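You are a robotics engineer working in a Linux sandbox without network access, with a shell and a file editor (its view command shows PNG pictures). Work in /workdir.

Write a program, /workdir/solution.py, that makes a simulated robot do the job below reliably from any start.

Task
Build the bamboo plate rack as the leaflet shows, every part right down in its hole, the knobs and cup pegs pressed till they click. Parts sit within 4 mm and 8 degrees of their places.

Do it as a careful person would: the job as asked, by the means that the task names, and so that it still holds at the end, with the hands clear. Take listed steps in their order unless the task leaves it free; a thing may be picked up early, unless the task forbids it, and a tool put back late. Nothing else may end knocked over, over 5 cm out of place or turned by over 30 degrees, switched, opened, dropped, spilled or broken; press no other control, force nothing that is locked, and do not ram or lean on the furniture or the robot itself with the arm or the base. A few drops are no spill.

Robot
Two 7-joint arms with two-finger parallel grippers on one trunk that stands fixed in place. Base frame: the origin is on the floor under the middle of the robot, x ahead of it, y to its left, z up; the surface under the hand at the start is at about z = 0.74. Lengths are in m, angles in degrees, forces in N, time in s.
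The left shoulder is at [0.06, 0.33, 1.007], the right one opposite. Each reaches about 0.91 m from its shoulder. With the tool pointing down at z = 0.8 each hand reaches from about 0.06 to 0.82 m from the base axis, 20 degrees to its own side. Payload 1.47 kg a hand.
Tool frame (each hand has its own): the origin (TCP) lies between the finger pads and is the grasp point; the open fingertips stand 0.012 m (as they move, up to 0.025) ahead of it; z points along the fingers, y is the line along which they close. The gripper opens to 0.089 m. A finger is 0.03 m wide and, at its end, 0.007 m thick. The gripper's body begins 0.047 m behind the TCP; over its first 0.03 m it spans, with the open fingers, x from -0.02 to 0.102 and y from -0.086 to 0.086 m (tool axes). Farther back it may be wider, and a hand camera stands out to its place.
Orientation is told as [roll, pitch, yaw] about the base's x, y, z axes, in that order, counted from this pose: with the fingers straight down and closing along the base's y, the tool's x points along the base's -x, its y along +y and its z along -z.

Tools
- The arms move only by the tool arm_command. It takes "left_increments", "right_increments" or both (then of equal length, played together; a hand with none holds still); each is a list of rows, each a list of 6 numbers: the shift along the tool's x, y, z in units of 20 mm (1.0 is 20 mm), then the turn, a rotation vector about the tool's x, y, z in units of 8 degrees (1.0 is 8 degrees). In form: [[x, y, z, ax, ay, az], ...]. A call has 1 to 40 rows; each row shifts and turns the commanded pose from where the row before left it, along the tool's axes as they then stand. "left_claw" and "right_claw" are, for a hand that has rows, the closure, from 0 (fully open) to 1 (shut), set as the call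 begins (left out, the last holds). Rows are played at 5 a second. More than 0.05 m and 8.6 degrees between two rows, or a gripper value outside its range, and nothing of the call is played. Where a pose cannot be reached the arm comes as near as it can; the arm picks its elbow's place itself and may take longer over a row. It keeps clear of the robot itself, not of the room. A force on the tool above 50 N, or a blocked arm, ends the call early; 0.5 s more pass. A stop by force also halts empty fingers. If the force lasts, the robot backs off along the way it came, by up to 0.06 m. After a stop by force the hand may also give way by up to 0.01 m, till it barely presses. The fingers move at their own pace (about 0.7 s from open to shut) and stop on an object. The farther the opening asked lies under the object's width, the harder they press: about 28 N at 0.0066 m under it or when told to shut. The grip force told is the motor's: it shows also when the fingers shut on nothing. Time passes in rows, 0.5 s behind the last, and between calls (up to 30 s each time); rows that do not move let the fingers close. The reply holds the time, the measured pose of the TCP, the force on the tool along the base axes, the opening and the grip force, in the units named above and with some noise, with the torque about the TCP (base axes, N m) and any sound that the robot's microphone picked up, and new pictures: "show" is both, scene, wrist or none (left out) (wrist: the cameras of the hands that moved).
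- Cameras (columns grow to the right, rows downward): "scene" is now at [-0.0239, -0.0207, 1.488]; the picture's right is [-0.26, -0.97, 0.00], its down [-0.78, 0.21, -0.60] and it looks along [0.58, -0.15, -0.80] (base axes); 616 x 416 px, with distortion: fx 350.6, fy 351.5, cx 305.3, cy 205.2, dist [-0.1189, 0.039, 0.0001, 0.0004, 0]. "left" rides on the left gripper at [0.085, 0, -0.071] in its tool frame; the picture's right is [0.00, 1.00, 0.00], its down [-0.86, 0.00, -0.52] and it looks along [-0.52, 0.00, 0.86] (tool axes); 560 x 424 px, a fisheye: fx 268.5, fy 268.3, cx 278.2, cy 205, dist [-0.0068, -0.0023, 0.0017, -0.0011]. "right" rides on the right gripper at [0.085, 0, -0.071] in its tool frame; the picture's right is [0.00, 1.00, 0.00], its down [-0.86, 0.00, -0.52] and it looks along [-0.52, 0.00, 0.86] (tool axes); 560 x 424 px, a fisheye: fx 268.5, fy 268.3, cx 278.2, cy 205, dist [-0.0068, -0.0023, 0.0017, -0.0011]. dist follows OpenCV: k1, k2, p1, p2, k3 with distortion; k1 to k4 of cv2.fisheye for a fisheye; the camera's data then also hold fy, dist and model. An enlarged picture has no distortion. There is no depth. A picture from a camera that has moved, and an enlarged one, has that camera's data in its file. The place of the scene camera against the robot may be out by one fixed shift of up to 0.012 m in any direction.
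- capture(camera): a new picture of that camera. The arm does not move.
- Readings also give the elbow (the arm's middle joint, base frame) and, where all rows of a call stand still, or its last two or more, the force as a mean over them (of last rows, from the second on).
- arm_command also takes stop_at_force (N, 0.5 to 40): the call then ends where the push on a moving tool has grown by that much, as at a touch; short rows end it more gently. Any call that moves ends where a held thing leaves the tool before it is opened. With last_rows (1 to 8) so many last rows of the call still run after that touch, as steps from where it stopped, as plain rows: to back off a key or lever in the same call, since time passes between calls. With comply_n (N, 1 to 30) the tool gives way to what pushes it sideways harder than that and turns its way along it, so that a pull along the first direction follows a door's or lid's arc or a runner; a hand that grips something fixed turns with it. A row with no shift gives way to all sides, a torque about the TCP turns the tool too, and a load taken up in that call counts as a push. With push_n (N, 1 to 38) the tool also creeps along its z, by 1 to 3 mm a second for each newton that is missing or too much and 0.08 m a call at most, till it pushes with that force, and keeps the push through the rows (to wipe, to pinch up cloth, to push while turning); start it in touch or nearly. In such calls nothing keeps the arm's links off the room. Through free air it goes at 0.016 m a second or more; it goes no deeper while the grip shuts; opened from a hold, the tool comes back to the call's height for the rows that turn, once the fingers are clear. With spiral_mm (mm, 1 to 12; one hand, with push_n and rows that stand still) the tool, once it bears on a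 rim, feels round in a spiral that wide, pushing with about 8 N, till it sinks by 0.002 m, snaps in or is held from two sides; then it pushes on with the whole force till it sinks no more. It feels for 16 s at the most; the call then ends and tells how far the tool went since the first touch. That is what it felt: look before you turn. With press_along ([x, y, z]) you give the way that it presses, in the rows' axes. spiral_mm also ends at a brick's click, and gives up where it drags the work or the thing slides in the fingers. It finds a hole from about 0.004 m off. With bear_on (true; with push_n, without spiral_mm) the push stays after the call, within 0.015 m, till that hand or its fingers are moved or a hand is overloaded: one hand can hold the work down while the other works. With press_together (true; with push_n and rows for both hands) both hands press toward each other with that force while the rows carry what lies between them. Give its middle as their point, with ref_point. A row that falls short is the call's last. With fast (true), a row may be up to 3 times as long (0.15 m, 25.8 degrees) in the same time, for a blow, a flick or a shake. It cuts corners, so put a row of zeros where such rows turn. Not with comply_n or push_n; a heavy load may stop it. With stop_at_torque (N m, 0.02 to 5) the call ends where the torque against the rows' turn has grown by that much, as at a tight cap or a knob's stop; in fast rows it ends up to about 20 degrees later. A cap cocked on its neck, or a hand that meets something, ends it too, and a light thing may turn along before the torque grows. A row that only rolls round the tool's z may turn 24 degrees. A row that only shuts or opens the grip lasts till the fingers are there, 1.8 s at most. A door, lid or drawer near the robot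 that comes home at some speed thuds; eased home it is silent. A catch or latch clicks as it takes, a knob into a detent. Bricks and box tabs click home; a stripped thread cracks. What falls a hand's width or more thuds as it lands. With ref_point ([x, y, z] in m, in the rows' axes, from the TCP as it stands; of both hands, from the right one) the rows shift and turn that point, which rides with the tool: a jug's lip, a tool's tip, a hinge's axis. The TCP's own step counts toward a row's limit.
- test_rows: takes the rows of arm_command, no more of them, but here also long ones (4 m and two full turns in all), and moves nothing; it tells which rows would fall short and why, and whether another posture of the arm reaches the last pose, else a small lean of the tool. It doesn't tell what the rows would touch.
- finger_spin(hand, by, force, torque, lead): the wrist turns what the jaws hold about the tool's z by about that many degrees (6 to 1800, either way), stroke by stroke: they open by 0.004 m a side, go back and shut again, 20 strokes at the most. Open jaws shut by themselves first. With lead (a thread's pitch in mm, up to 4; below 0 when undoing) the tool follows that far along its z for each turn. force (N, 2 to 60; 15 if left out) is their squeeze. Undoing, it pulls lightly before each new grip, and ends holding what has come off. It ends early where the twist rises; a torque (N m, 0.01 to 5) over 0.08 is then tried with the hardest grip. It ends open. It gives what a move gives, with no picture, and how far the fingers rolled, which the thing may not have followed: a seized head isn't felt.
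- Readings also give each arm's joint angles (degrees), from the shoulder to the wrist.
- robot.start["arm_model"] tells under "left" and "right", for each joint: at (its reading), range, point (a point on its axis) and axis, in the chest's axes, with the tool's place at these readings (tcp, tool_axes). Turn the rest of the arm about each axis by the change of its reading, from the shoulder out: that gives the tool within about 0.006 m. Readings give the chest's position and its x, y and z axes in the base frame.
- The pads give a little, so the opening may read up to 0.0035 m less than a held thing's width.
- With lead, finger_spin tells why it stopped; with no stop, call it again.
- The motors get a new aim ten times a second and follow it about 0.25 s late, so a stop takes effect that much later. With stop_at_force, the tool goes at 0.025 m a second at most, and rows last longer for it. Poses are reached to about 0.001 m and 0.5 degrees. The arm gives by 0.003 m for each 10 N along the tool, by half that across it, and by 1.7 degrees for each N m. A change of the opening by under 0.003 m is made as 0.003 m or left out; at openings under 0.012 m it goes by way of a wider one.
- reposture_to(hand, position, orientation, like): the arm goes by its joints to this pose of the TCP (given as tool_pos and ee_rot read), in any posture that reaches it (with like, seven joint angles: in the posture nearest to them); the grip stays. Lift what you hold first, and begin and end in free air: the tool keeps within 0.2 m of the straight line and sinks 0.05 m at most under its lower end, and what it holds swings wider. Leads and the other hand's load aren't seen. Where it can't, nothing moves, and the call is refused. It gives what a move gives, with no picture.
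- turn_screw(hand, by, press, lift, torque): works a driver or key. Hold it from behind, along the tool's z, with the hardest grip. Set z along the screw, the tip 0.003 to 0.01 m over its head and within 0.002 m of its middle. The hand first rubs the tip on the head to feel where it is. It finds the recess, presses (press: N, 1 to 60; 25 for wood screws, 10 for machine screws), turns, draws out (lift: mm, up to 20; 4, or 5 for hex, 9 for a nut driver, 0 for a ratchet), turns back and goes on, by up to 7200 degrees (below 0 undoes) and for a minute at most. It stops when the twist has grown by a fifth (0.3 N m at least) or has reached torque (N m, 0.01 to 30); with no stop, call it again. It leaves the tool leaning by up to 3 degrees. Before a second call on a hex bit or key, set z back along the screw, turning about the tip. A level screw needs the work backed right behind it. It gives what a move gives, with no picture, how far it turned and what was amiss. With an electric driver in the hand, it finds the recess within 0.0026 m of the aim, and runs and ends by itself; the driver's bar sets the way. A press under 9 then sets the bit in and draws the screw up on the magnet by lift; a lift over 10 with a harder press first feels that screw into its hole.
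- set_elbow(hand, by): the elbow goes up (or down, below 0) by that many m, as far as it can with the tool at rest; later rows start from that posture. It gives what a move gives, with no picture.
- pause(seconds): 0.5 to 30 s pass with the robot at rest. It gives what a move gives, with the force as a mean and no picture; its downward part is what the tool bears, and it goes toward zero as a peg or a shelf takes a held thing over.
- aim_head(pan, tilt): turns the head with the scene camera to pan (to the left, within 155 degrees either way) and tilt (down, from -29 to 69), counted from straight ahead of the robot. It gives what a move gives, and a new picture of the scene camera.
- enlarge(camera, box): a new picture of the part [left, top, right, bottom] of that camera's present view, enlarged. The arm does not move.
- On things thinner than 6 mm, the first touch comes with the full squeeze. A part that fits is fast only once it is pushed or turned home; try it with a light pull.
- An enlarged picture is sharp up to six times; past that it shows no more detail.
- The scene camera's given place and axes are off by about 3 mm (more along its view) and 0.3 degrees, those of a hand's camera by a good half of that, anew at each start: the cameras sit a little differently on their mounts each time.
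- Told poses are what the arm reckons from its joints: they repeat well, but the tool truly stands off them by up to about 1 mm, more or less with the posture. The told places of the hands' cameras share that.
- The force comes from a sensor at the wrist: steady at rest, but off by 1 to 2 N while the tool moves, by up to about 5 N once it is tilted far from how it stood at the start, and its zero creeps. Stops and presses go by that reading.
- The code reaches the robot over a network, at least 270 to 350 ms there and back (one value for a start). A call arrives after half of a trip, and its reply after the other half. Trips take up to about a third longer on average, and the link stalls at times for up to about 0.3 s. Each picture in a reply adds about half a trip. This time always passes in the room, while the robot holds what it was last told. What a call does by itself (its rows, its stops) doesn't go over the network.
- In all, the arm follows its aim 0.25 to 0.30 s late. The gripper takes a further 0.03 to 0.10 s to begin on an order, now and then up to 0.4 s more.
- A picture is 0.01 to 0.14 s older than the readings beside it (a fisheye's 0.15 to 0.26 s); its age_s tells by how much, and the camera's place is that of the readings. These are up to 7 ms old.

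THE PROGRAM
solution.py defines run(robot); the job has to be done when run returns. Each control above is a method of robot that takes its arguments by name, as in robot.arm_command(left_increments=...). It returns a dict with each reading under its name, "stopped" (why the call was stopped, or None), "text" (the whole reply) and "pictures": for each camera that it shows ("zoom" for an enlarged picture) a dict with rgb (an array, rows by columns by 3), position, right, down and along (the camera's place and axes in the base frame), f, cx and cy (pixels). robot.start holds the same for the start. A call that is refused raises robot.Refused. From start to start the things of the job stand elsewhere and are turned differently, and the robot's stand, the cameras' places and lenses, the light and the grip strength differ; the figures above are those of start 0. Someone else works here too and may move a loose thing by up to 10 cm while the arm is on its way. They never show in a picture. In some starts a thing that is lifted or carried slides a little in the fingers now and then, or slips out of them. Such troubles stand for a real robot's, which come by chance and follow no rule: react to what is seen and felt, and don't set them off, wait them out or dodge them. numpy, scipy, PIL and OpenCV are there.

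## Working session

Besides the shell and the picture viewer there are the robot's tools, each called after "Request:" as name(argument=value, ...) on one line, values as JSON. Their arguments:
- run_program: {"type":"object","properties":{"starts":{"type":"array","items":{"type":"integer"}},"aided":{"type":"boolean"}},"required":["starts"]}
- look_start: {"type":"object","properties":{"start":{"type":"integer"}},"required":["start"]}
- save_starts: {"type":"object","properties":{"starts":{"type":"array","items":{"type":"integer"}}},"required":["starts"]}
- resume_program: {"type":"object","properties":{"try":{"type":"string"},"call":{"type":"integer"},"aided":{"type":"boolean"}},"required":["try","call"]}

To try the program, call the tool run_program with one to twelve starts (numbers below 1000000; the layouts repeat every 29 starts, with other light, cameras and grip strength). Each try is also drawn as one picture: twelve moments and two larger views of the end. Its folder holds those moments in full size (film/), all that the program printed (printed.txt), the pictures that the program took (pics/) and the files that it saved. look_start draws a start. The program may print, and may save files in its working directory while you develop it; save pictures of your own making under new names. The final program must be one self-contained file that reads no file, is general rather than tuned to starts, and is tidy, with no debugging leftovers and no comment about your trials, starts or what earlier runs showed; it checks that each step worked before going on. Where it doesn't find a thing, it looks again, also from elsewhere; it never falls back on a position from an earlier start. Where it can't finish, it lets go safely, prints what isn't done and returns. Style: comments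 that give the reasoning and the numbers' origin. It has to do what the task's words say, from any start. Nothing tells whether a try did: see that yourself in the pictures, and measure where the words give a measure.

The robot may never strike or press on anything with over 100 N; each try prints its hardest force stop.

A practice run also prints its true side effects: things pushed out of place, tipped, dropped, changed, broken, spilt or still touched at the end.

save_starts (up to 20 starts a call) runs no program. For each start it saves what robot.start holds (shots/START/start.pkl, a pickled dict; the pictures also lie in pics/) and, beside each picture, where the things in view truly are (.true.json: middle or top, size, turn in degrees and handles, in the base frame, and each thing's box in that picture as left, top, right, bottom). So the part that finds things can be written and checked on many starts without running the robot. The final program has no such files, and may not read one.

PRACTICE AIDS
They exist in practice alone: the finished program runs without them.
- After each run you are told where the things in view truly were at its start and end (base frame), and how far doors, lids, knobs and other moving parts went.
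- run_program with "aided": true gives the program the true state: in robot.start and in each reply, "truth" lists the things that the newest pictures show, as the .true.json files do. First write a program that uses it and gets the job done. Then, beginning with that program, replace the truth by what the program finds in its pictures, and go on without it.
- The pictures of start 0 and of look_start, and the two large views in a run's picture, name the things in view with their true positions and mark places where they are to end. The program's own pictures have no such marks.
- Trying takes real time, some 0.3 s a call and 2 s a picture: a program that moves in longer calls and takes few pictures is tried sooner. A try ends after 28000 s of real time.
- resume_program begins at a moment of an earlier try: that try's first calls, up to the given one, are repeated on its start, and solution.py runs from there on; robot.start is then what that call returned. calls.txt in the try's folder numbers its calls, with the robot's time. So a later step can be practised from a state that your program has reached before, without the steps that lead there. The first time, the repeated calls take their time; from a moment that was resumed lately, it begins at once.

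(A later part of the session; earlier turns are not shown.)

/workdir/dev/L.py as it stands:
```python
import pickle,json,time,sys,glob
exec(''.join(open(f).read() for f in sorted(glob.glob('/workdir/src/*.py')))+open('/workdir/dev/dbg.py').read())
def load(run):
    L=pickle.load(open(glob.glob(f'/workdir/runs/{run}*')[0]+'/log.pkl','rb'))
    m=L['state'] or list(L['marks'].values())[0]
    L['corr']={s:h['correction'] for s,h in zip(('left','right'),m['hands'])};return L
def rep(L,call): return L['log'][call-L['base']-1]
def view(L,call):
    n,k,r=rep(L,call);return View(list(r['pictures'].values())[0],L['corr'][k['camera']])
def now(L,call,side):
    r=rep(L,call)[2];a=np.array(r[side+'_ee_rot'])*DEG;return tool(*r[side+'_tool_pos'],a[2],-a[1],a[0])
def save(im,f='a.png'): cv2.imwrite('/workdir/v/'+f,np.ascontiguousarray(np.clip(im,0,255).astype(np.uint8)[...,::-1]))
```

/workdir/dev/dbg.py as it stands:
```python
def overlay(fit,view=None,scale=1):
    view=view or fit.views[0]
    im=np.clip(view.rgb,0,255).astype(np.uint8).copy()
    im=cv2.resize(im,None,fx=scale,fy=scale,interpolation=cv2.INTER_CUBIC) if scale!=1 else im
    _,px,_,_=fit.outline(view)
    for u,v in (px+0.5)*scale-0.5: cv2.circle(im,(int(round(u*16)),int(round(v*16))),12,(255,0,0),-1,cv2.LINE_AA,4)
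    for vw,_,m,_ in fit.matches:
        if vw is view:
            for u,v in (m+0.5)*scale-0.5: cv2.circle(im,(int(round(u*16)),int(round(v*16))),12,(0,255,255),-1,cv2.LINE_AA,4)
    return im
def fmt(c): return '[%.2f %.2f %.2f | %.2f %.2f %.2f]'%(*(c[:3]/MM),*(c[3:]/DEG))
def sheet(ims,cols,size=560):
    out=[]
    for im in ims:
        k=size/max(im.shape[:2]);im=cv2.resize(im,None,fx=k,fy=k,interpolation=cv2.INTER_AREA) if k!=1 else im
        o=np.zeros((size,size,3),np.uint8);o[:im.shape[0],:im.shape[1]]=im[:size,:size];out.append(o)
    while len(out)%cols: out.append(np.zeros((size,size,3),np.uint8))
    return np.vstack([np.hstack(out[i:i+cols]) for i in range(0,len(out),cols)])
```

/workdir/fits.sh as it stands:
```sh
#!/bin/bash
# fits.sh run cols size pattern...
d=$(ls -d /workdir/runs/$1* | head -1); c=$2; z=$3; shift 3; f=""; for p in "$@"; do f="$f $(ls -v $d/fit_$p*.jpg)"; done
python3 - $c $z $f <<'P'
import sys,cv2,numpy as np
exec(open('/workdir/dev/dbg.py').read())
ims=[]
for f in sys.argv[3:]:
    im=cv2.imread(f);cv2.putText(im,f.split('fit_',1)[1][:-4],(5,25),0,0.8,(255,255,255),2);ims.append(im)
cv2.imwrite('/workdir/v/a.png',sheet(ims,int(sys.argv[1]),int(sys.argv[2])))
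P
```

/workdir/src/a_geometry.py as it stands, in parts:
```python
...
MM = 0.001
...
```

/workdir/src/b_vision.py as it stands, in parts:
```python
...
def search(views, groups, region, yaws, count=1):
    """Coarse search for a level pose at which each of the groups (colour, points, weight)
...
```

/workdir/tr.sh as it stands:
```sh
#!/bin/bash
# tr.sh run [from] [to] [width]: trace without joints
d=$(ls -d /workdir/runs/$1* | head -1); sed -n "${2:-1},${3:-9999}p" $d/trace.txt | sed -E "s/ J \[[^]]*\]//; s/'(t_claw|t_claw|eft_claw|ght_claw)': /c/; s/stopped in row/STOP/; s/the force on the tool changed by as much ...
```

Request:
run_program(starts=[1,2,3,5,7,8,9,10,11,12,13,14], aided=true)

```text
start 1: the program ran to its end; ended at 849 s after 441 calls; force stops 0; side effects: none; picture: runs/017_start1/film.png
truly, at the start (base frame, m): plate rack frame middle [0.474, -0.018, 0.758], turned -87.0 degrees; plate hoop middle [0.405, 0.231, 0.791], turned 12.0 degrees; plate hoop middle [0.445, 0.239, 0.791], turned 12.0 degrees; plate hoop middle [0.484, 0.247, 0.791], turned 12.0 degrees; plate hoop middle [0.523, 0.256, 0.791], turned 12.0 degrees; plate hoop middle [0.562, 0.264, 0.791], turned 12.0 degrees; plate hoop middle [0.601, 0.272, 0.791], turned 12.0 degrees; plate hoop middle [0.64, 0.28, 0.791], turned 12.0 degrees; cup rail middle [0.286, 0.009, 0.748], turned -89.0 degrees; rack post middle [0.559, -0.246, 0.813], turned -84.0 degrees; rack post middle [0.565, -0.306, 0.813], turned -84.0 degrees; spoon pot middle [0.358, -0.419, 0.782], turned 60.0 degrees; post knob middle [0.305, -0.219, 0.751], turned 109.0 degrees; post knob middle [0.3, -0.315, 0.751], turned -170.0 degrees; cup peg middle [0.499, -0.253, 0.787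], turned -84.0 degrees; cup peg middle [0.505, -0.312, 0.787], turned -84.0 degrees
truly, at the end (base frame, m): plate rack frame middle [0.474, -0.018, 0.758], turned -87.0 degrees; plate hoop middle [0.448, -0.089, 0.807], turned 93.0 degrees; plate hoop middle [0.445, -0.053, 0.807], turned -87.0 degrees; plate hoop middle [0.444, -0.017, 0.807], turned -87.0 degrees; plate hoop middle [0.442, 0.019, 0.807], turned -87.0 degrees; plate hoop middle [0.44, 0.055, 0.807], turned -87.0 degrees; plate hoop middle [0.438, 0.091, 0.807], turned -87.0 degrees; plate hoop middle [0.437, 0.127, 0.807], turned -87.0 degrees; cup rail middle [0.546, -0.015, 0.876], turned -87.0 degrees; rack post middle [0.553, -0.165, 0.825], turned -70.0 degrees; rack post middle [0.538, 0.135, 0.825], turned -54.0 degrees; spoon pot middle [0.451, -0.147, 0.802], turned 168.0 degrees; post knob middle [0.553, -0.165, 0.895], turned -128.0 degrees; post knob middle [0.538, 0.135, 0.895], turned -1.0 degrees; cup peg middle [0.547, -0.046, 0.911], turned -86.0 degrees; cup peg middle [0.541, 0.078, 0.911], turned 50.0 degrees
  knob pushed -0.9 True
  knob pushed -1.0 True
hoop: 13.7 mm over its seat
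all done 848.8

start 2: the program ran to its end; ended at 836 s after 439 calls; force stops 0; side effects: none; picture: runs/017_start2/film.png
truly, at the start (base frame, m): plate rack frame middle [0.546, -0.121, 0.758], turned -90.0 degrees; plate hoop middle [0.352, 0.189, 0.791], turned -5.0 degrees; plate hoop middle [0.392, 0.186, 0.791], turned -5.0 degrees; plate hoop middle [0.432, 0.182, 0.791], turned -5.0 degrees; plate hoop middle [0.472, 0.179, 0.791], turned -5.0 degrees; plate hoop middle [0.512, 0.175, 0.791], turned -5.0 degrees; plate hoop middle [0.552, 0.172, 0.791], turned -5.0 degrees; plate hoop middle [0.592, 0.168, 0.791], turned -5.0 degrees; cup rail middle [0.378, -0.116, 0.748], turned 73.0 degrees; rack post middle [0.604, -0.375, 0.813], turned -96.0 degrees; rack post middle [0.598, -0.435, 0.813], turned -96.0 degrees; spoon pot middle [0.462, -0.523, 0.782], turned -54.0 degrees; post knob middle [0.33, -0.33, 0.751], turned 85.0 degrees; post knob middle [0.399, -0.435, 0.751], turned 102.0 degrees; cup peg middle [0.544, -0.369, 0.787], turned -96.0 degrees; cup peg middle [0.538, -0.429, 0.787], turned -96.0 degrees
truly, at the end (base frame, m): plate rack frame middle [0.546, -0.121, 0.758], turned -90.0 degrees; plate hoop middle [0.517, -0.191, 0.807], turned -90.0 degrees; plate hoop middle [0.516, -0.155, 0.807], turned -90.0 degrees; plate hoop middle [0.516, -0.119, 0.807], turned -90.0 degrees; plate hoop middle [0.516, -0.083, 0.807], turned -90.0 degrees; plate hoop middle [0.516, -0.047, 0.807], turned -90.0 degrees; plate hoop middle [0.514, 0.025, 0.807], turned -90.0 degrees; plate hoop middle [0.516, -0.013, 0.807], turned 90.0 degrees; cup rail middle [0.618, -0.121, 0.876], turned 91.0 degrees;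 rack post middle [0.616, 0.029, 0.825], turned -49.0 degrees; rack post middle [0.619, -0.271, 0.825], turned -78.0 degrees; spoon pot middle [0.518, -0.249, 0.802], turned 6.0 degrees; post knob middle [0.619, -0.271, 0.895], turned -44.0 degrees; post knob middle [0.617, 0.029, 0.895], turned 147.0 degrees; cup peg middle [0.619, -0.214, 0.911], turned 11.0 degrees; cup peg middle [0.618, -0.09, 0.911], turned 27.0 degrees
  knob pushed -0.3 True
knob: 7.2 mm over its seat
the knob has slid in the fingers
  knob pushed -0.1 True
all done 835.4

start 3: the program ran to its end; ended at 702 s after 366 calls; force stops 0; side effects: none; picture: runs/017_start3/film.png
truly, at the start (base frame, m): plate rack frame middle [0.55, -0.032, 0.758], turned -94.0 degrees; plate hoop middle [0.547, 0.294, 0.791], turned -8.0 degrees; plate hoop middle [0.586, 0.289, 0.791], turned -8.0 degrees; plate hoop middle [0.626, 0.283, 0.791], turned -8.0 degrees; plate hoop middle [0.666, 0.278, 0.791], turned -8.0 degrees; plate hoop middle [0.705, 0.272, 0.791], turned -8.0 degrees; plate hoop middle [0.745, 0.267, 0.791], turned -8.0 degrees; plate hoop middle [0.784, 0.261, 0.791], turned -8.0 degrees; cup rail middle [0.401, 0.01, 0.748], turned -94.0 degrees; rack post middle [0.65, -0.307, 0.813], turned -98.0 degrees; rack post middle [0.642, -0.367, 0.813], turned -98.0 degrees; spoon pot middle [0.438, -0.375, 0.782], turned -98.0 degrees; post knob middle [0.435, -0.243, 0.751], turned -22.0 degrees; post knob middle [0.408, -0.311, 0.751], turned -146.0 degrees; cup peg middle [0.591, -0.299, 0.787], turned -98.0 degrees; cup peg middle [0.583, -0.359, 0.787], turned -98.0 degrees
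truly, at the end (base frame, m): plate rack frame middle [0.55, -0.032, 0.758], turned -94.0 degrees; plate hoop middle [0.516, -0.1, 0.807], turned -94.0 degrees; plate hoop middle [0.518, -0.064, 0.807], turned -94.0 degrees; plate hoop middle [0.521, -0.028, 0.807], turned -94.0 degrees; plate hoop middle [0.523, 0.008, 0.807], turned -94.0 degrees; plate hoop middle [0.705, 0.272, 0.791], turned -8.0 degrees; plate hoop middle [0.745, 0.267, 0.791], turned -8.0 degrees; plate hoop middle [0.784, 0.261, 0.791], turned -8.0 degrees; cup rail middle [0.622, -0.039, 0.876], turned -94.0 degrees; rack post middle [0.611, -0.188, 0.825], turned -151.0 degrees; rack post middle [0.633, 0.112, 0.825], turned -114.0 degrees; spoon pot middle [0.438, -0.375, 0.782], turned -98.0 degrees; post knob middle [0.633, 0.112, 0.895], turned -36.0 degrees; post knob middle [0.611, -0.188, 0.895], turned -123.0 degrees; cup peg middle [0.62, -0.07, 0.911], turned -92.0 degrees; cup peg middle [0.615, -0.131, 0.911], turned -92.0 degrees
  knob pushed -2.6 True
  knob pushed -1.1 True
  hoop not home -3.0
  hoop pushed -2.7 False
the hoop isn't right down
<run_path>.Trouble: the hoop isn't right down

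start 5: the program ran to its end; ended at 661 s after 369 calls; force stops 0; side effects: none; picture: runs/017_start5/film.png
truly, at the start (base frame, m): plate rack frame middle [0.543, -0.031, 0.758], turned -85.0 degrees; plate hoop middle [0.46, 0.298, 0.791], turned -5.0 degrees; plate hoop middle [0.499, 0.295, 0.791], turned -5.0 degrees; plate hoop middle [0.539, 0.292, 0.791], turned -5.0 degrees; plate hoop middle [0.579, 0.288, 0.791], turned -5.0 degrees; plate hoop middle [0.619, 0.285, 0.791], turned -5.0 degrees; plate hoop middle [0.659, 0.281, 0.791], turned -5.0 degrees; plate hoop middle [0.699, 0.278, 0.791], turned -5.0 degrees; cup rail middle [0.387, -0.011, 0.748], turned -92.0 degrees; rack post middle [0.6, -0.255, 0.813], turned -90.0 degrees; rack post middle [0.6, -0.315, 0.813], turned -90.0 degrees; spoon pot middle [0.43, -0.424, 0.782], turned 35.0 degrees; post knob middle [0.378, -0.238, 0.751], turned 43.0 degrees; post knob middle [0.329, -0.294, 0.751], turned -38.0 degrees; cup peg middle [0.54, -0.255, 0.787], turned -90.0 degrees; cup peg middle [0.54, -0.315, 0.787], turned -90.0 degrees
truly, at the end (base frame, m): plate rack frame middle [0.543, -0.031, 0.758], turned -85.0 degrees; plate hoop middle [0.52, -0.103, 0.807], turned -85.0 degrees; plate hoop middle [0.516, -0.067, 0.807], turned -85.0 degrees; plate hoop middle [0.513, -0.031, 0.807], turned -85.0 degrees; plate hoop middle [0.51, 0.006, 0.807], turned -85.0 degrees; plate hoop middle [0.619, 0.285, 0.791], turned -5.0 degrees; plate hoop middle [0.659, 0.281, 0.791], turned -5.0 degrees; plate hoop middle [0.699, 0.278, 0.791], turned -5.0 degrees; cup rail middle [0.615, -0.024, 0.876], turned -85.0 degrees; rack post middle [0.629, -0.174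, 0.825], turned -80.0 degrees; rack post middle [0.601, 0.125, 0.825], turned -65.0 degrees; spoon pot middle [0.43, -0.424, 0.782], turned 35.0 degrees; post knob middle [0.601, 0.125, 0.895], turned 169.0 degrees; post knob middle [0.629, -0.174, 0.895], turned -152.0 degrees; cup peg middle [0.618, -0.055, 0.911], turned -80.0 degrees; cup peg middle [0.624, -0.117, 0.911], turned -95.0 degrees
post: 17.6 mm over its seat
  knob pushed -1.3 True
  knob pushed -1.6 True
  hoop not home 8.9
  hoop pushed -3.1 False
the hoop isn't right down
<run_path>.Trouble: the hoop isn't right down

start 7: the program ran to its end; ended at 302 s after 154 calls; force stops 0; side effects: none; picture: runs/017_start7/film.png
truly, at the start (base frame, m): plate rack frame middle [0.594, 0.024, 0.758], turned -93.0 degrees; plate hoop middle [0.389, 0.328, 0.791], turned -2.0 degrees; plate hoop middle [0.429, 0.327, 0.791], turned -2.0 degrees; plate hoop middle [0.469, 0.326, 0.791], turned -2.0 degrees; plate hoop middle [0.509, 0.325, 0.791], turned -2.0 degrees; plate hoop middle [0.549, 0.324, 0.791], turned -2.0 degrees; plate hoop middle [0.589, 0.323, 0.791], turned -2.0 degrees; plate hoop middle [0.629, 0.322, 0.791], turned -2.0 degrees; cup rail middle [0.44, 0.041, 0.748], turned -94.0 degrees; rack post middle [0.662, -0.231, 0.813], turned -99.0 degrees; rack post middle [0.652, -0.29, 0.813], turned -99.0 degrees; spoon pot middle [0.439, -0.423, 0.782], turned 95.0 degrees; post knob middle [0.435, -0.194, 0.751], turned 77.0 degrees; post knob middle [0.425, -0.355, 0.751], turned -36.0 degrees; cup peg middle [0.603, -0.221, 0.787], turned -99.0 degrees; cup peg middle [0.593, -0.28, 0.787], turned -99.0 degrees
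truly, at the end (base frame, m): plate rack frame middle [0.594, 0.024, 0.758], turned -93.0 degrees; plate hoop middle [0.389, 0.328, 0.791], turned -2.0 degrees; plate hoop middle [0.429, 0.327, 0.791], turned -2.0 degrees; plate hoop middle [0.469, 0.326, 0.791], turned -2.0 degrees; plate hoop middle [0.509, 0.325, 0.791], turned -2.0 degrees; plate hoop middle [0.549, 0.324, 0.791], turned -2.0 degrees; plate hoop middle [0.589, 0.323, 0.791], turned -2.0 degrees; plate hoop middle [0.629, 0.322, 0.791], turned -2.0 degrees; cup rail middle [0.666, 0.02, 0.876], turned -93.0 degrees; rack post middle [0.657, -0.13, 0.825], turned -93.0 degrees; rack post middle [0.674, 0.169, 0.825], turned -78.0 degrees; post knob middle [0.657, -0.13, 0.895], turned 74.0 degrees; post knob middle [0.674, 0.169, 0.896], turned 78.0 degrees; cup peg middle [0.603, -0.221, 0.787], turned -99.0 degrees; cup peg middle [0.544, -0.211, 0.787], turned -99.0 degrees; leaflet middle [0.783, -0.05, 0.888], turned -90.0 degrees
  knob pushed -1.6 True
the right hand has no clear way
<run_path>.Trouble: the right hand has no clear way

start 8: the program ran to its end; ended at 778 s after 420 calls; force stops 0; side effects: pr hoop5 is still touched; picture: runs/017_start8/film.png
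truly, at the start (base frame, m): plate rack frame middle [0.502, -0.004, 0.758], turned -86.0 degrees; plate hoop middle [0.478, 0.251, 0.791], turned -1.0 degrees; plate hoop middle [0.518, 0.25, 0.791], turned -1.0 degrees; plate hoop middle [0.558, 0.249, 0.791], turned -1.0 degrees; plate hoop middle [0.598, 0.248, 0.791], turned -1.0 degrees; plate hoop middle [0.638, 0.247, 0.791], turned -1.0 degrees; plate hoop middle [0.678, 0.246, 0.791], turned -1.0 degrees; plate hoop middle [0.718, 0.245, 0.791], turned -1.0 degrees; cup rail middle [0.361, -0.043, 0.748], turned -88.0 degrees; rack post middle [0.573, -0.289, 0.813], turned -85.0 degrees; rack post middle [0.578, -0.349, 0.813], turned -85.0 degrees; spoon pot middle [0.49, -0.477, 0.782], turned 9.0 degrees; post knob middle [0.356, -0.291, 0.751], turned 178.0 degrees; post knob middle [0.382, -0.377, 0.751], turned -70.0 degrees; cup peg middle [0.513, -0.295, 0.787], turned -85.0 degrees; cup peg middle [0.518, -0.354, 0.787], turned -85.0 degrees
truly, at the end (base frame, m): plate rack frame middle [0.502, -0.004, 0.758], turned -86.0 degrees; plate hoop middle [0.477, -0.076, 0.807], turned 94.0 degrees; plate hoop middle [0.474, -0.04, 0.807], turned -86.0 degrees; plate hoop middle [0.472, -0.004, 0.807], turned -86.0 degrees; plate hoop middle [0.47, 0.032, 0.807], turned -86.0 degrees; plate hoop middle [0.467, 0.068, 0.807], turned -86.0 degrees; plate hoop middle [0.465, 0.104, 0.838], turned -86.0 degrees; cup rail middle [0.574, 0.0, 0.876], turned -86.0 degrees; rack post middle [0.564, 0.15, 0.825], turned 34.0 degrees; rack post middle [0.584, -0.149, 0.825], turned 4.0 degrees; spoon pot middle [0.49, -0.477, 0.782], turned 9.0 degrees; post knob middle [0.584, -0.149, 0.895], turned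 137.0 degrees; post knob middle [0.564, 0.15, 0.895], turned -95.0 degrees; cup peg middle [0.58, -0.093, 0.911], turned 33.0 degrees; cup peg middle [0.576, -0.031, 0.911], turned 33.0 degrees; cup peg middle [0.572, 0.031, 0.911], turned 34.0 degrees
  knob pushed -1.2 True
  knob pushed -1.1 True
hoop: 15.2 mm over its seat
hoop: 14.1 mm over its seat
hoop: 14.0 mm over its seat
hoop: 14.3 mm over its seat
hoop: 13.9 mm over its seat
the hoop doesn't go in
<run_path>.Trouble: the hoop doesn't go in

start 9: the program ran to its end; ended at 614 s after 320 calls; force stops 0; side effects: none; picture: runs/017_start9/film.png
truly, at the start (base frame, m): plate rack frame middle [0.449, -0.003, 0.758], turned -86.0 degrees; plate hoop middle [0.34, 0.284, 0.791], turned 5.0 degrees; plate hoop middle [0.38, 0.287, 0.791], turned 5.0 degrees; plate hoop middle [0.419, 0.291, 0.791], turned 5.0 degrees; plate hoop middle [0.459, 0.294, 0.791], turned 5.0 degrees; plate hoop middle [0.499, 0.298, 0.791], turned 5.0 degrees; plate hoop middle [0.539, 0.301, 0.791], turned 5.0 degrees; plate hoop middle [0.579, 0.304, 0.791], turned 5.0 degrees; cup rail middle [0.275, -0.012, 0.748], turned -105.0 degrees; rack post middle [0.471, -0.242, 0.813], turned -94.0 degrees; rack post middle [0.467, -0.302, 0.813], turned -94.0 degrees; spoon pot middle [0.346, -0.481, 0.782], turned 153.0 degrees; post knob middle [0.283, -0.237, 0.751], turned -5.0 degrees; post knob middle [0.372, -0.382, 0.751], turned -161.0 degrees; cup peg middle [0.411, -0.238, 0.787], turned -94.0 degrees; cup peg middle [0.407, -0.298, 0.787], turned -94.0 degrees
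truly, at the end (base frame, m): plate rack frame middle [0.449, -0.003, 0.758], turned -86.0 degrees; plate hoop middle [0.424, -0.075, 0.807], turned 94.0 degrees; plate hoop middle [0.422, -0.039, 0.807], turned -86.0 degrees; plate hoop middle [0.419, 0.291, 0.791], turned 5.0 degrees; plate hoop middle [0.459, 0.294, 0.791], turned 5.0 degrees; plate hoop middle [0.499, 0.298, 0.791], turned 5.0 degrees; plate hoop middle [0.539, 0.301, 0.791], turned 5.0 degrees; plate hoop middle [0.579, 0.304, 0.791], turned 5.0 degrees; cup rail middle [0.52, 0.001, 0.876], turned -86.0 degrees; rack post middle [0.53, -0.148, 0.825], turned -148.0 degrees; rack post middle [0.511, 0.151, 0.825], turned -57.0 degrees; spoon pot middle [0.346, -0.481, 0.782], turned 153.0 degrees; post knob middle [0.511, 0.151, 0.895], turned -17.0 degrees; post knob middle [0.53, -0.148, 0.895], turned 142.0 degrees; cup peg middle [0.518, 0.032, 0.911], turned -73.0 degrees; cup peg middle [0.522, -0.03, 0.911], turned -145.0 degrees
  knob pushed -0.9 True
  knob pushed -0.0 True
  hoop not home -5.2
  hoop pushed -3.3 False
the hoop isn't right down
<run_path>.Trouble: the hoop isn't right down

start 10: the program ran to its end; ended at 866 s after 458 calls; force stops 0; side effects: none; picture: runs/017_start10/film.png
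truly, at the start (base frame, m): plate rack frame middle [0.575, 0.015, 0.758], turned -87.0 degrees; plate hoop middle [0.482, 0.302, 0.791], turned 9.0 degrees; plate hoop middle [0.522, 0.308, 0.791], turned 9.0 degrees; plate hoop middle [0.562, 0.314, 0.791], turned 9.0 degrees; plate hoop middle [0.601, 0.32, 0.791], turned 9.0 degrees; plate hoop middle [0.641, 0.326, 0.791], turned 9.0 degrees; plate hoop middle [0.68, 0.332, 0.791], turned 9.0 degrees; plate hoop middle [0.72, 0.339, 0.791], turned 9.0 degrees; cup rail middle [0.406, 0.034, 0.748], turned -84.0 degrees; rack post middle [0.65, -0.205, 0.813], turned -90.0 degrees; rack post middle [0.65, -0.265, 0.813], turned -90.0 degrees; spoon pot middle [0.433, -0.354, 0.782], turned -40.0 degrees; post knob middle [0.398, -0.191, 0.751], turned 70.0 degrees; post knob middle [0.433, -0.257, 0.751], turned 14.0 degrees; cup peg middle [0.59, -0.205, 0.787], turned -90.0 degrees; cup peg middle [0.59, -0.265, 0.787], turned -90.0 degrees
truly, at the end (base frame, m): plate rack frame middle [0.575, 0.015, 0.758], turned -87.0 degrees; plate hoop middle [0.548, -0.057, 0.807], turned 93.0 degrees; plate hoop middle [0.547, -0.023, 0.807], turned -87.0 degrees; plate hoop middle [0.545, 0.015, 0.807], turned -87.0 degrees; plate hoop middle [0.543, 0.051, 0.807], turned -87.0 degrees; plate hoop middle [0.541, 0.087, 0.807], turned -87.0 degrees; plate hoop middle [0.538, 0.123, 0.807], turned -87.0 degrees; plate hoop middle [0.536, 0.159, 0.807], turned -87.0 degrees; cup rail middle [0.646, 0.018, 0.876], turned -87.0 degrees; rack post middle [0.654, -0.131, 0.825], turned -83.0 degrees; rack post middle [0.638, 0.168, 0.825], turned -67.0 degrees; spoon pot middle [0.552, -0.115, 0.802], turned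 -7.0 degrees; post knob middle [0.638, 0.168, 0.895], turned -165.0 degrees; post knob middle [0.654, -0.131, 0.895], turned -44.0 degrees; cup peg middle [0.645, 0.049, 0.911], turned -83.0 degrees; cup peg middle [0.641, 0.111, 0.911], turned -83.0 degrees
post: 16.4 mm over its seat
  knob pushed -0.3 True
  knob pushed -0.7 True
hoop: 13.9 mm over its seat
all done 866.2

start 11: the program ran to its end; ended at 918 s after 473 calls; force stops 0; side effects: none; picture: runs/017_start11/film.png
truly, at the start (base frame, m): plate rack frame middle [0.537, -0.017, 0.758], turned -93.0 degrees; plate hoop middle [0.394, 0.259, 0.791], turned 8.0 degrees; plate hoop middle [0.433, 0.265, 0.791], turned 8.0 degrees; plate hoop middle [0.473, 0.271, 0.791], turned 8.0 degrees; plate hoop middle [0.512, 0.277, 0.791], turned 8.0 degrees; plate hoop middle [0.552, 0.282, 0.791], turned 8.0 degrees; plate hoop middle [0.592, 0.288, 0.791], turned 8.0 degrees; plate hoop middle [0.631, 0.294, 0.791], turned 8.0 degrees; cup rail middle [0.361, 0.022, 0.748], turned -73.0 degrees; rack post middle [0.557, -0.266, 0.813], turned -72.0 degrees; rack post middle [0.576, -0.323, 0.813], turned -72.0 degrees; spoon pot middle [0.344, -0.311, 0.782], turned 107.0 degrees; post knob middle [0.334, -0.203, 0.751], turned -49.0 degrees; post knob middle [0.415, -0.43, 0.751], turned 71.0 degrees; cup peg middle [0.5, -0.284, 0.787], turned -72.0 degrees; cup peg middle [0.518, -0.342, 0.787], turned -72.0 degrees
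truly, at the end (base frame, m): plate rack frame middle [0.537, -0.017, 0.758], turned -94.0 degrees; plate hoop middle [0.504, -0.085, 0.807], turned 86.0 degrees; plate hoop middle [0.506, -0.049, 0.807], turned -94.0 degrees; plate hoop middle [0.508, -0.013, 0.807], turned -94.0 degrees; plate hoop middle [0.51, 0.023, 0.807], turned -94.0 degrees; plate hoop middle [0.512, 0.059, 0.807], turned 86.0 degrees; plate hoop middle [0.514, 0.095, 0.807], turned -94.0 degrees; plate hoop middle [0.517, 0.131, 0.807], turned -94.0 degrees; cup rail middle [0.609, -0.022, 0.876], turned -93.0 degrees; rack post middle [0.618, 0.128, 0.825], turned -34.0 degrees; rack post middle [0.6, -0.171, 0.825], turned -124.0 degrees; spoon pot middle [0.5, -0.143, 0.802], turned 134.0 degrees; post knob middle [0.618, 0.128, 0.895], turned 55.0 degrees; post knob middle [0.6, -0.171, 0.895], turned 37.0 degrees; cup peg middle [0.614, 0.07, 0.911], turned 42.0 degrees; cup peg middle [0.611, 0.009, 0.911], turned 41.0 degrees
  knob pushed 0.7 True
  knob pushed 0.7 True
hoop: 14.3 mm over its seat
hoop: 13.7 mm over its seat
hoop: 14.2 mm over its seat
hoop: 13.5 mm over its seat
  spiral: -2.2 mm over its seat
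  hoop not home -2.2
  hoop pushed -2.2 False
all done 918.1

start 12: the program ran to its end; ended at 813 s after 431 calls; force stops 0; side effects: none; picture: runs/017_start12/film.png
truly, at the start (base frame, m): plate rack frame middle [0.502, -0.093, 0.758], turned -86.0 degrees; plate hoop middle [0.364, 0.17, 0.791], turned -3.0 degrees; plate hoop middle [0.404, 0.169, 0.791], turned -3.0 degrees; plate hoop middle [0.444, 0.167, 0.791], turned -3.0 degrees; plate hoop middle [0.484, 0.165, 0.791], turned -3.0 degrees; plate hoop middle [0.524, 0.163, 0.791], turned -3.0 degrees; plate hoop middle [0.564, 0.162, 0.791], turned -3.0 degrees; plate hoop middle [0.604, 0.16, 0.791], turned -3.0 degrees; cup rail middle [0.295, -0.159, 0.748], turned -85.0 degrees; rack post middle [0.545, -0.382, 0.813], turned -76.0 degrees; rack post middle [0.56, -0.44, 0.813], turned -76.0 degrees; spoon pot middle [0.699, -0.462, 0.782], turned -77.0 degrees; post knob middle [0.416, -0.312, 0.751], turned 31.0 degrees; post knob middle [0.361, -0.457, 0.751], turned -31.0 degrees; cup peg middle [0.487, -0.397, 0.787], turned -76.0 degrees; cup peg middle [0.502, -0.455, 0.787], turned -76.0 degrees
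truly, at the end (base frame, m): plate rack frame middle [0.502, -0.093, 0.758], turned -86.0 degrees; plate hoop middle [0.477, -0.165, 0.807], turned -86.0 degrees; plate hoop middle [0.475, -0.129, 0.807], turned -86.0 degrees; plate hoop middle [0.472, -0.093, 0.807], turned -86.0 degrees; plate hoop middle [0.469, -0.057, 0.807], turned -86.0 degrees; plate hoop middle [0.466, -0.021, 0.807], turned -86.0 degrees; plate hoop middle [0.461, 0.051, 0.807], turned 94.0 degrees; plate hoop middle [0.464, 0.015, 0.807], turned 94.0 degrees; cup rail middle [0.573, -0.088, 0.876], turned -86.0 degrees; rack post middle [0.584, -0.237, 0.825], turned -132.0 degrees; rack post middle [0.562, 0.062, 0.825], turned -27.0 degrees; spoon pot middle [0.699, -0.462, 0.782], turned -77.0 degrees; post knob middle [0.562, 0.062, 0.895], turned -11.0 degrees; post knob middle [0.584, -0.237, 0.895], turned 3.0 degrees; cup peg middle [0.581, -0.18, 0.911], turned -46.0 degrees; cup peg middle [0.576, -0.119, 0.911], turned 18.0 degrees
  knob pushed -1.1 True
the knob has slid in the fingers
knob: 5.9 mm over its seat
  knob pushed -1.9 True
the pot isn't where it was
found again 0.69, moved by [ 48. -14.]
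the right hand has no clear way
<run_path>.Trouble: the right hand has no clear way

start 13: the program ran to its end; ended at 836 s after 428 calls; force stops 0; side effects: none; picture: runs/017_start13/film.png
truly, at the start (base frame, m): plate rack frame middle [0.59, -0.026, 0.758], turned -98.0 degrees; plate hoop middle [0.454, 0.23, 0.791], turned 12.0 degrees; plate hoop middle [0.493, 0.238, 0.791], turned 12.0 degrees; plate hoop middle [0.532, 0.246, 0.791], turned 12.0 degrees; plate hoop middle [0.572, 0.254, 0.791], turned 12.0 degrees; plate hoop middle [0.611, 0.262, 0.791], turned 12.0 degrees; plate hoop middle [0.65, 0.27, 0.791], turned 12.0 degrees; plate hoop middle [0.689, 0.279, 0.791], turned 12.0 degrees; cup rail middle [0.435, -0.047, 0.748], turned -93.0 degrees; rack post middle [0.655, -0.266, 0.813], turned -93.0 degrees; rack post middle [0.653, -0.326, 0.813], turned -93.0 degrees; spoon pot middle [0.479, -0.48, 0.782], turned -135.0 degrees; post knob middle [0.403, -0.259, 0.751], turned 38.0 degrees; post knob middle [0.48, -0.409, 0.751], turned -132.0 degrees; cup peg middle [0.595, -0.264, 0.787], turned -93.0 degrees; cup peg middle [0.593, -0.324, 0.787], turned -93.0 degrees
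truly, at the end (base frame, m): plate rack frame middle [0.59, -0.026, 0.758], turned -98.0 degrees; plate hoop middle [0.551, -0.091, 0.807], turned 82.0 degrees; plate hoop middle [0.557, -0.055, 0.807], turned -98.0 degrees; plate hoop middle [0.561, -0.019, 0.807], turned -98.0 degrees; plate hoop middle [0.566, 0.016, 0.807], turned 82.0 degrees; plate hoop middle [0.571, 0.052, 0.807], turned 82.0 degrees; plate hoop middle [0.575, 0.087, 0.807], turned -98.0 degrees; plate hoop middle [0.579, 0.123, 0.807], turned -98.0 degrees; cup rail middle [0.662, -0.035, 0.876], turned -98.0 degrees; rack post middle [0.642, -0.184, 0.825], turned -158.0 degrees; rack post middle [0.681, 0.113, 0.825], turned -83.0 degrees; spoon pot middle [0.545, -0.148, 0.802], turned -38.0 degrees; post knob middle [0.681, 0.113, 0.895], turned 16.0 degrees; post knob middle [0.642, -0.184, 0.895], turned -20.0 degrees; cup peg middle [0.658, -0.066, 0.911], turned -98.0 degrees; cup peg middle [0.65, -0.128, 0.911], turned -98.0 degrees
  knob pushed -1.2 True
  knob pushed -2.0 True
all done 835.7

start 14: the program ran to its end; ended at 859 s after 455 calls; force stops 0; side effects: none; picture: runs/017_start14/film.png
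truly, at the start (base frame, m): plate rack frame middle [0.564, -0.098, 0.758], turned -97.0 degrees; plate hoop middle [0.395, 0.199, 0.791], turned -4.0 degrees; plate hoop middle [0.435, 0.196, 0.791], turned -4.0 degrees; plate hoop middle [0.475, 0.193, 0.791], turned -4.0 degrees; plate hoop middle [0.515, 0.191, 0.791], turned -4.0 degrees; plate hoop middle [0.555, 0.188, 0.791], turned -4.0 degrees; plate hoop middle [0.595, 0.185, 0.791], turned -4.0 degrees; plate hoop middle [0.635, 0.182, 0.791], turned -4.0 degrees; cup rail middle [0.415, -0.151, 0.748], turned -91.0 degrees; rack post middle [0.643, -0.4, 0.813], turned -92.0 degrees; rack post middle [0.641, -0.46, 0.813], turned -92.0 degrees; spoon pot middle [0.427, -0.502, 0.782], turned -150.0 degrees; post knob middle [0.561, -0.334, 0.751], turned 77.0 degrees; post knob middle [0.489, -0.325, 0.751], turned -78.0 degrees; cup peg middle [0.583, -0.398, 0.787], turned -92.0 degrees; cup peg middle [0.581, -0.457, 0.787], turned -92.0 degrees
truly, at the end (base frame, m): plate rack frame middle [0.563, -0.098, 0.758], turned -97.0 degrees; plate hoop middle [0.525, -0.163, 0.807], turned -97.0 degrees; plate hoop middle [0.53, -0.128, 0.807], turned -97.0 degrees; plate hoop middle [0.534, -0.092, 0.807], turned -97.0 degrees; plate hoop middle [0.538, -0.056, 0.807], turned -97.0 degrees; plate hoop middle [0.543, -0.02, 0.807], turned -97.0 degrees; plate hoop middle [0.547, 0.015, 0.807], turned -97.0 degrees; plate hoop middle [0.553, 0.05, 0.823], turned -98.0 degrees; cup rail middle [0.635, -0.107, 0.876], turned -97.0 degrees; rack post middle [0.653, 0.042, 0.825], turned -37.0 degrees; rack post middle [0.617, -0.256, 0.825], turned -15.0 degrees; spoon pot middle [0.427, -0.502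, 0.782], turned -150.0 degrees; post knob middle [0.617, -0.256, 0.895], turned -75.0 degrees; post knob middle [0.653, 0.042, 0.895], turned -39.0 degrees; cup peg middle [0.624, -0.199, 0.911], turned 24.0 degrees; cup peg middle [0.638, -0.076, 0.911], turned 23.0 degrees
  knob pushed -1.0 True
the knob isn't where it was
found again 0.77, moved by [-86.  -2.]
  knob pushed -0.6 True
hoop: 16.0 mm over its seat
hoop: 14.3 mm over its seat
  spiral: -4.3 mm over its seat
  hoop not home -4.3
  hoop pushed -2.3 False
  hoop not home 12.1
  hoop pushed 14.4 False
the hoop isn't right down
<run_path>.Trouble: the hoop isn't right down
```

```bash
cd /workdir; python3 dev/slides.py 017 2.0 | grep -v holds | cut -c1-220
```

```text
   017_start1 hoop 313[-1,-1,0] t0 314[-1,-1,0] t0 315[-1,-1,0] t3 316[-1,0,0] t0 317[-1,0,0] t0 319[-1,0,0] t0 321[-1,-2,0] t0 322*[-1,0,-1] t1 323*[0,-1,-1] t1
   017_start11 post 45[2,-1,-1] t0 46[2,-1,0] t0 47[2,-1,0] t1 48[2,-1,0] t1 50[2,0,0] t1 52[2,0,-1] t1 53*[2,-1,-1] t0
   017_start11 cup rail 87[1,1,0] t0 88[0,1,1] t0 89[1,1,3] t0 90[1,1,4] t0 91[1,1,3] t0 93[2,1,3] t0 95[1,1,0] t0 96*[2,0,0] t0
   017_start12 knob 133[0,0,0] t0 134[0,0,0] t0 135[0,0,0] t0 136[-1,0,-4] t0 137[0,0,-4] t0 139[0,0,-3] t0 141[2,0,-2] t2 142*[3,0,-2] t2 143*[2,0,-2] t3
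   017_start14 hoop 428[-1,0,0] t0 429[-1,0,0] t0 430[0,2,-5] t1 431[0,1,-4] t1 433[-1,1,-4] t1 435[1,1,-4] t0 436*[0,1,-5] t1
   017_start2 knob 137[-2,0,0] t0 138[0,0,0] t0 139[0,-1,0] t0 141[0,0,0] t0 143[1,-1,0] t0 144*[-1,-1,-1] t16 145*[-1,-1,-1] t16 146*[-1,-1,-1] t16 148*[-1,-1,-1] t16
   017_start2 pot 424[2,0,-1] t0 425[2,1,-1] t0 426[1,0,0] t0 427[2,1,-1] t0 429[2,0,-1] t0 431[1,-1,0] t0 432*[1,0,-1] t0
   017_start3 hoop 337[1,0,0] t0 338[1,0,0] t0 339[0,-1,-3] t1 340[1,-1,-3] t1 341[1,-1,-2] t1 343[1,-2,-3] t1 345[0,-1,-3] t0 346*[1,0,-3] t0
   017_start5 hoop 278[1,-1,0] t0 279[1,-1,0] t0 280[0,-1,0] t1 281[1,-1,0] t0 282[1,-2,0] t0 284[0,-2,0] t0 286[1,-3,0] t0 287*[0,-1,-1] t1
   017_start5 hoop 299[1,-2,0] t0 300[1,-1,0] t0 301[0,-1,1] t1 302[1,-1,0] t0 303[0,-1,1] t0 305[0,-1,1] t0 307[0,-2,0] t0 308*[0,-1,-1] t1
   017_start5 hoop 341[2,-1,0] t0 342[2,-1,0] t0 343[1,-3,-6] t0 344[1,-3,-7] t2 345[1,-3,-7] t2 347[2,-3,-7] t1 349[2,-2,-7] t0 350*[1,-1,-6] t1
   017_start7 post 45[2,0,-1] t0 46[2,1,0] t0 47[2,0,0] t0 48[2,0,-1] t0 50[1,-1,-1] t0 52[0,0,-1] t1 53*[0,0,-1] t1
   017_start7 knob 135[0,-1,0] t0 136[0,0,-1] t0 137[0,1,-1] t51 138[1,0,-1] t38 139[0,-1,-2] t7 140[-1,0,-2] t0 141[-1,-1,-2] t0 143[-1,0,-2] t0 145[0,0,-1] t0
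   017_start9 hoop 293[0,-1,0] t0 294[0,-1,0] t0 295[0,-1,0] t2 296[0,-1,0] t0 297[0,-1,0] t0 299[0,-2,-5] t1 301[0,-3,-5] t1 302*[0,-1,-6] t1
```

```bash
cd /workdir && n=$(grep -n "==== step 14" runs/017_start8/trace.txt | cut -d: -f1); ./tr.sh 017_start8 $((n+5)) $((n+42)) 150 | grep -v "enlarge\|miss"
```

```text
381 t=718.2 l n=5 [0.6749,0.2502,0.8775] [11.8,0.3,-88.3] F [-0.1,-0.5,0.4] w 0.0264 0.1 c0.71 
    fit_382_80_sight wood [0.56 0.90 -0.04 | 0.00 0.05 -0.04] sp [0.13 0.26 0.25 | 0.13 0.07 0.04] sup 1.00 sw -0.03 n=222 0.4s
383 t=720.1 l n=1 [0.6753,0.2516,0.8695] [11.8,0.3,-88.3] F [0.2,-0.4,0.4] w 0.0264 0.1 c0.71 
384 t=722.0 l n=5 [0.6757,0.2511,0.8477] [11.8,0.3,-88.3] F [0.2,-0.4,0.3] w 0.0264 0.0 at_force: 5,c0.71 
385 t=723.8 l n=3 [0.6758,0.251,0.8482] [11.8,0.3,-88.3] F [0.3,-0.3,0.5] w 0.008 28.1 c1.0 
386 t=725.9 l n=6 [0.6755,0.251,0.879] [11.8,0.3,-88.3] F [0.3,-0.4,0.2] w 0.008 28.1 c1.0 
387 t=728.6 l n=6 [0.6755,0.2517,1.0284] [11.7,0.3,-88.3] F [0.3,-0.5,-0.5] w 0.008 27.8 c1.0 
388 t=731.1 l n=0 [0.4645,0.1061,1.0293] [12.2,-0.1,-176.2] F [0.3,-0.3,0.4] w 0.008 27.9  
389 t=733.2 l n=6 [0.4643,0.106,0.9202] [12.1,-0.1,-176.1] F [0.0,-0.5,-0.1] w 0.008 28.0 c1.0 
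391 t=735.1 l n=3 [0.4646,0.1062,0.8951] [12.1,-0.1,-176.0] F [0.2,-0.4,0.0] w 0.008 28.1 c1.0 
    fit_392_81_fit_in_hand wood [0.08 -0.12 0.40 | 0.50 -0.56 -0.07] sp [0.16 0.05 0.18 | 0.05 0.10 0.11] sup 0.95 sw -0.07 n=293 0.1s
    fit_392_82_fit_in_hand wood [0.04 -0.13 0.65 | 0.52 -0.64 -0.06] sp [0.20 0.05 0.21 | 0.05 0.11 0.12] sup 0.96 sw -0.05 n=299 0.3s
    fit_392_83_aim_at_seat hole [0.17 -0.22 -0.01 | 0.08 0.04 0.02] sp [0.05 0.03 0.13 | 0.08 0.08 0.03] sup 0.91 sw -0.16 n=243 0.1s
393 t=737.6 l n=3 [0.465,0.1053,0.8881] [12.3,0.5,-176.1] F [0.2,-0.6,0.4] w 0.008 27.7 c1.0 
394 t=740.2 l n=20 [0.4647,0.1052,0.8782] [12.3,0.3,-176.1] F [-0.4,-0.5,0.6] w 0.008 27.6 at_force: 9,c1.0 STOP 9 (left hand): 
395 t=742.0 l n=5 [0.4643,0.1055,0.8958] [12.4,0.8,-176.0] F [0.0,-0.3,0.2] w 0.008 28.2 c1.0 
396 t=743.5 l n=3 [0.4645,0.106,0.9207] [12.4,0.6,-176.1] F [0.4,-0.5,0.1] w 0.008 28.1 c1.0 
398 t=745.5 l n=3 [0.4645,0.1061,0.8955] [12.4,0.6,-176.1] F [0.2,-0.5,0.2] w 0.008 27.6 c1.0 
    fit_399_84_fit_in_hand wood [-0.15 0.13 0.23 | 1.11 -0.15 0.02] sp [0.15 0.05 0.16 | 0.05 0.09 0.12] sup 0.96 sw -0.05 n=292 0.1s
    fit_399_85_fit_in_hand wood [-0.32 0.11 0.45 | 1.13 -0.11 0.08] sp [0.20 0.06 0.20 | 0.05 0.10 0.12] sup 0.96 sw -0.03 n=296 0.3s
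    fit_399_86_aim_at_seat hole [-0.27 -0.03 0.15 | 0.00 0.08 -0.10] sp [0.05 0.03 0.12 | 0.08 0.08 0.03] sup 0.92 sw -0.16 n=237 0.1s
400 t=748.0 l n=3 [0.4644,0.1057,0.8885] [13.4,0.4,-176.1] F [0.3,-0.1,0.8] w 0.008 27.9 c1.0 
401 t=750.7 l n=20 [0.4648,0.1061,0.8783] [13.4,0.4,-176.1] F [-0.6,-0.6,0.6] w 0.008 27.8 at_force: 9,c1.0 STOP 9 (left hand): 
402 t=752.5 l n=5 [0.4648,0.1063,0.8953] [13.5,0.8,-176.1] F [0.1,-0.3,0.4] w 0.008 28.3 c1.0 
403 t=754.0 l n=3 [0.4645,0.1064,0.9204] [13.5,0.8,-176.1] F [0.2,-0.5,0.2] w 0.008 27.9 c1.0 
405 t=755.9 l n=3 [0.4637,0.1065,0.8953] [13.5,0.8,-176.1] F [0.2,-0.3,0.3] w 0.008 27.8 c1.0 
    fit_406_87_fit_in_hand wood [-0.09 0.10 0.03 | 0.89 -0.04 0.03] sp [0.14 0.05 0.15 | 0.04 0.09 0.09] sup 0.95 sw -0.04 n=299 0.1s
    fit_406_88_fit_in_hand wood [-0.14 0.10 0.06 | 0.91 -0.01 0.05] sp [0.17 0.05 0.19 | 0.04 0.10 0.09] sup 0.95 sw -0.03 n=298 0.3s
```

```bash
cd /workdir && cat > dev/t14.py <<'E'
exec(open('/workdir/dev/L.py').read())
# hoop insertions: readings at the touch and fit corrections before it
import re
for d in sorted(glob.glob('/workdir/runs/'+sys.argv[1]+'*')):
    T=open(d+'/trace.txt').read().split('==== step ')[1:]
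    for t in T:
        if ' hoop call' not in t[:20]: continue
        Ls=t.split('\n');out=[]
        for i,l in enumerate(Ls):
            if 'fit_in_hand' in l and 'fit_in_hand' in Ls[i+1]:
                f=re.search(r'wood (\[.*?\])',l).group(1);g=re.search(r'hole (\[.*?\])',Ls[i+2]).group(1)
                m=[x for x in Ls[i:i+8] if "'at_force': 9" in x][0]
                pos,rot,F=re.findall(r'\[(.*?)\]',m)[:3]
                m0=[x for x in Ls[i+3:i+8] if ' t=' in x][0];pos0,rot0=re.findall(r'\[(.*?)\]',m0)[:2]
                row=int(re.search(r'row (\d+)',m).group(1)) if 'row' in m else -1
                dp=(np.array(eval(pos))-eval(pos0))/MM
                if row<13 or len(sys.argv)>2: print(d[-7:],t[:2],f,'row',row,np.round(dp,1),'rot',rot0,'->',rot,'F',F)
E
python3 dev/t14.py 017 | cut -c1-200; ./fits.sh 017_start8 2 560 392_81 392_83
```

```text
_start1 11 [0.02 1.08 0.08 | 0.03 -0.37 -0.15] row 9 [  0.5  -1.8 -10. ] rot -12.1, 0.3, 2.4 -> -12.4, 0.2, 2.4 F -0.7, -0.9, -0.3
start10 12 [-0.14 -0.13 0.39 | 0.40 -0.44 0.10] row 10 [  0.1  -0.6 -10.4] rot -11.9, 0.4, 3.2 -> -12.2, 0.3, 3.1 F 0.0, -1.1, 0.4
start11 12 [-0.45 0.34 0.05 | -0.20 -0.57 0.10] row 9 [ 0.2 -1.  -9.5] rot -12.1, 0.4, -3.9 -> -12.2, 0.5, -3.9 F 0.1, -1.1, 0.9
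start11 14 [0.02 0.46 0.37 | 0.70 -0.42 -0.04] row 9 [ -0.4  -1.5 -10.2] rot 12.6, 0.5, 176.4 -> 12.8, 0.2, 176.4 F -0.3, -0.9, 0.7
start11 14 [-0.22 0.12 0.40 | 0.92 -0.49 0.02] row 9 [ 0.3 -0.4 -9.6] rot 13.8, 0.8, 176.4 -> 13.9, 0.7, 176.4 F -0.3, -0.9, 1.3
start11 14 [-0.21 0.08 0.20 | 0.74 -0.30 0.08] row 10 [ -0.1  -0.8 -11.3] rot 14.3, 1.1, 176.9 -> 14.4, 1.1, 176.8 F -0.3, -1.0, 1.2
start11 14 [-0.19 0.03 -0.03 | 0.69 -0.45 0.20] row 10 [ 1.2 -0.2 -9.5] rot 15.0, 1.6, 176.8 -> 15.0, 1.7, 176.8 F 0.5, -0.6, 1.1
start14 9  [-0.36 -0.57 -0.44 | -0.60 0.36 0.17] row 10 [ 0.1 -1.3 -8.6] rot -12.4, 0.0, -6.6 -> -12.9, -0.2, -6.6 F 0.5, 0.0, 0.5
start14 14 [0.38 -0.41 0.33 | 0.11 -0.67 -0.05] row 9 [ 0.6 -0.2 -9.7] rot 12.1, 0.4, 173.2 -> 12.1, 0.4, 173.2 F 0.1, 0.0, 0.2
start14 14 [-0.03 0.09 0.09 | 1.15 -0.39 0.03] row 10 [ -0.1  -0.7 -10. ] rot 13.3, 1.1, 173.2 -> 13.3, 1.1, 173.2 F -0.1, 0.8, 0.0
start14 15 [-0.93 -0.35 -0.40 | -0.80 -0.44 -0.51] row 10 [  0.8  -0.9 -11.4] rot 11.4, 0.5, 172.8 -> 11.4, 0.5, 172.8 F -0.1, 0.3, 1.0
_start8 13 [-0.70 -0.28 -0.48 | -0.40 0.08 0.17] row 8 [ 0.7 -0.3 -9. ] rot -12.4, -0.1, 4.0 -> -12.4, 0.0, 3.9 F -0.7, -0.3, 0.6
_start8 14 [0.08 -0.12 0.40 | 0.50 -0.56 -0.07] row 9 [-0.3 -0.1 -9.9] rot 12.3, 0.5, -176.1 -> 12.3, 0.3, -176.1 F -0.4, -0.5, 0.6
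_start8 14 [-0.15 0.13 0.23 | 1.11 -0.15 0.02] row 9 [  0.4   0.4 -10.2] rot 13.4, 0.4, -176.1 -> 13.4, 0.4, -176.1 F -0.6, -0.6, 0.6
_start8 14 [-0.09 0.10 0.03 | 0.89 -0.04 0.03] row 9 [ 0.5 -0.5 -9.5] rot 14.5, 0.6, -176.1 -> 14.4, 0.6, -176.2 F -0.2, -0.2, 0.9
_start8 14 [-0.06 0.03 -0.00 | 0.62 -0.12 0.11] row 9 [ 0.5 -0.6 -9.7] rot 15.0, 0.6, -176.2 -> 15.0, 0.6, -176.2 F -0.6, -0.5, 0.8
```

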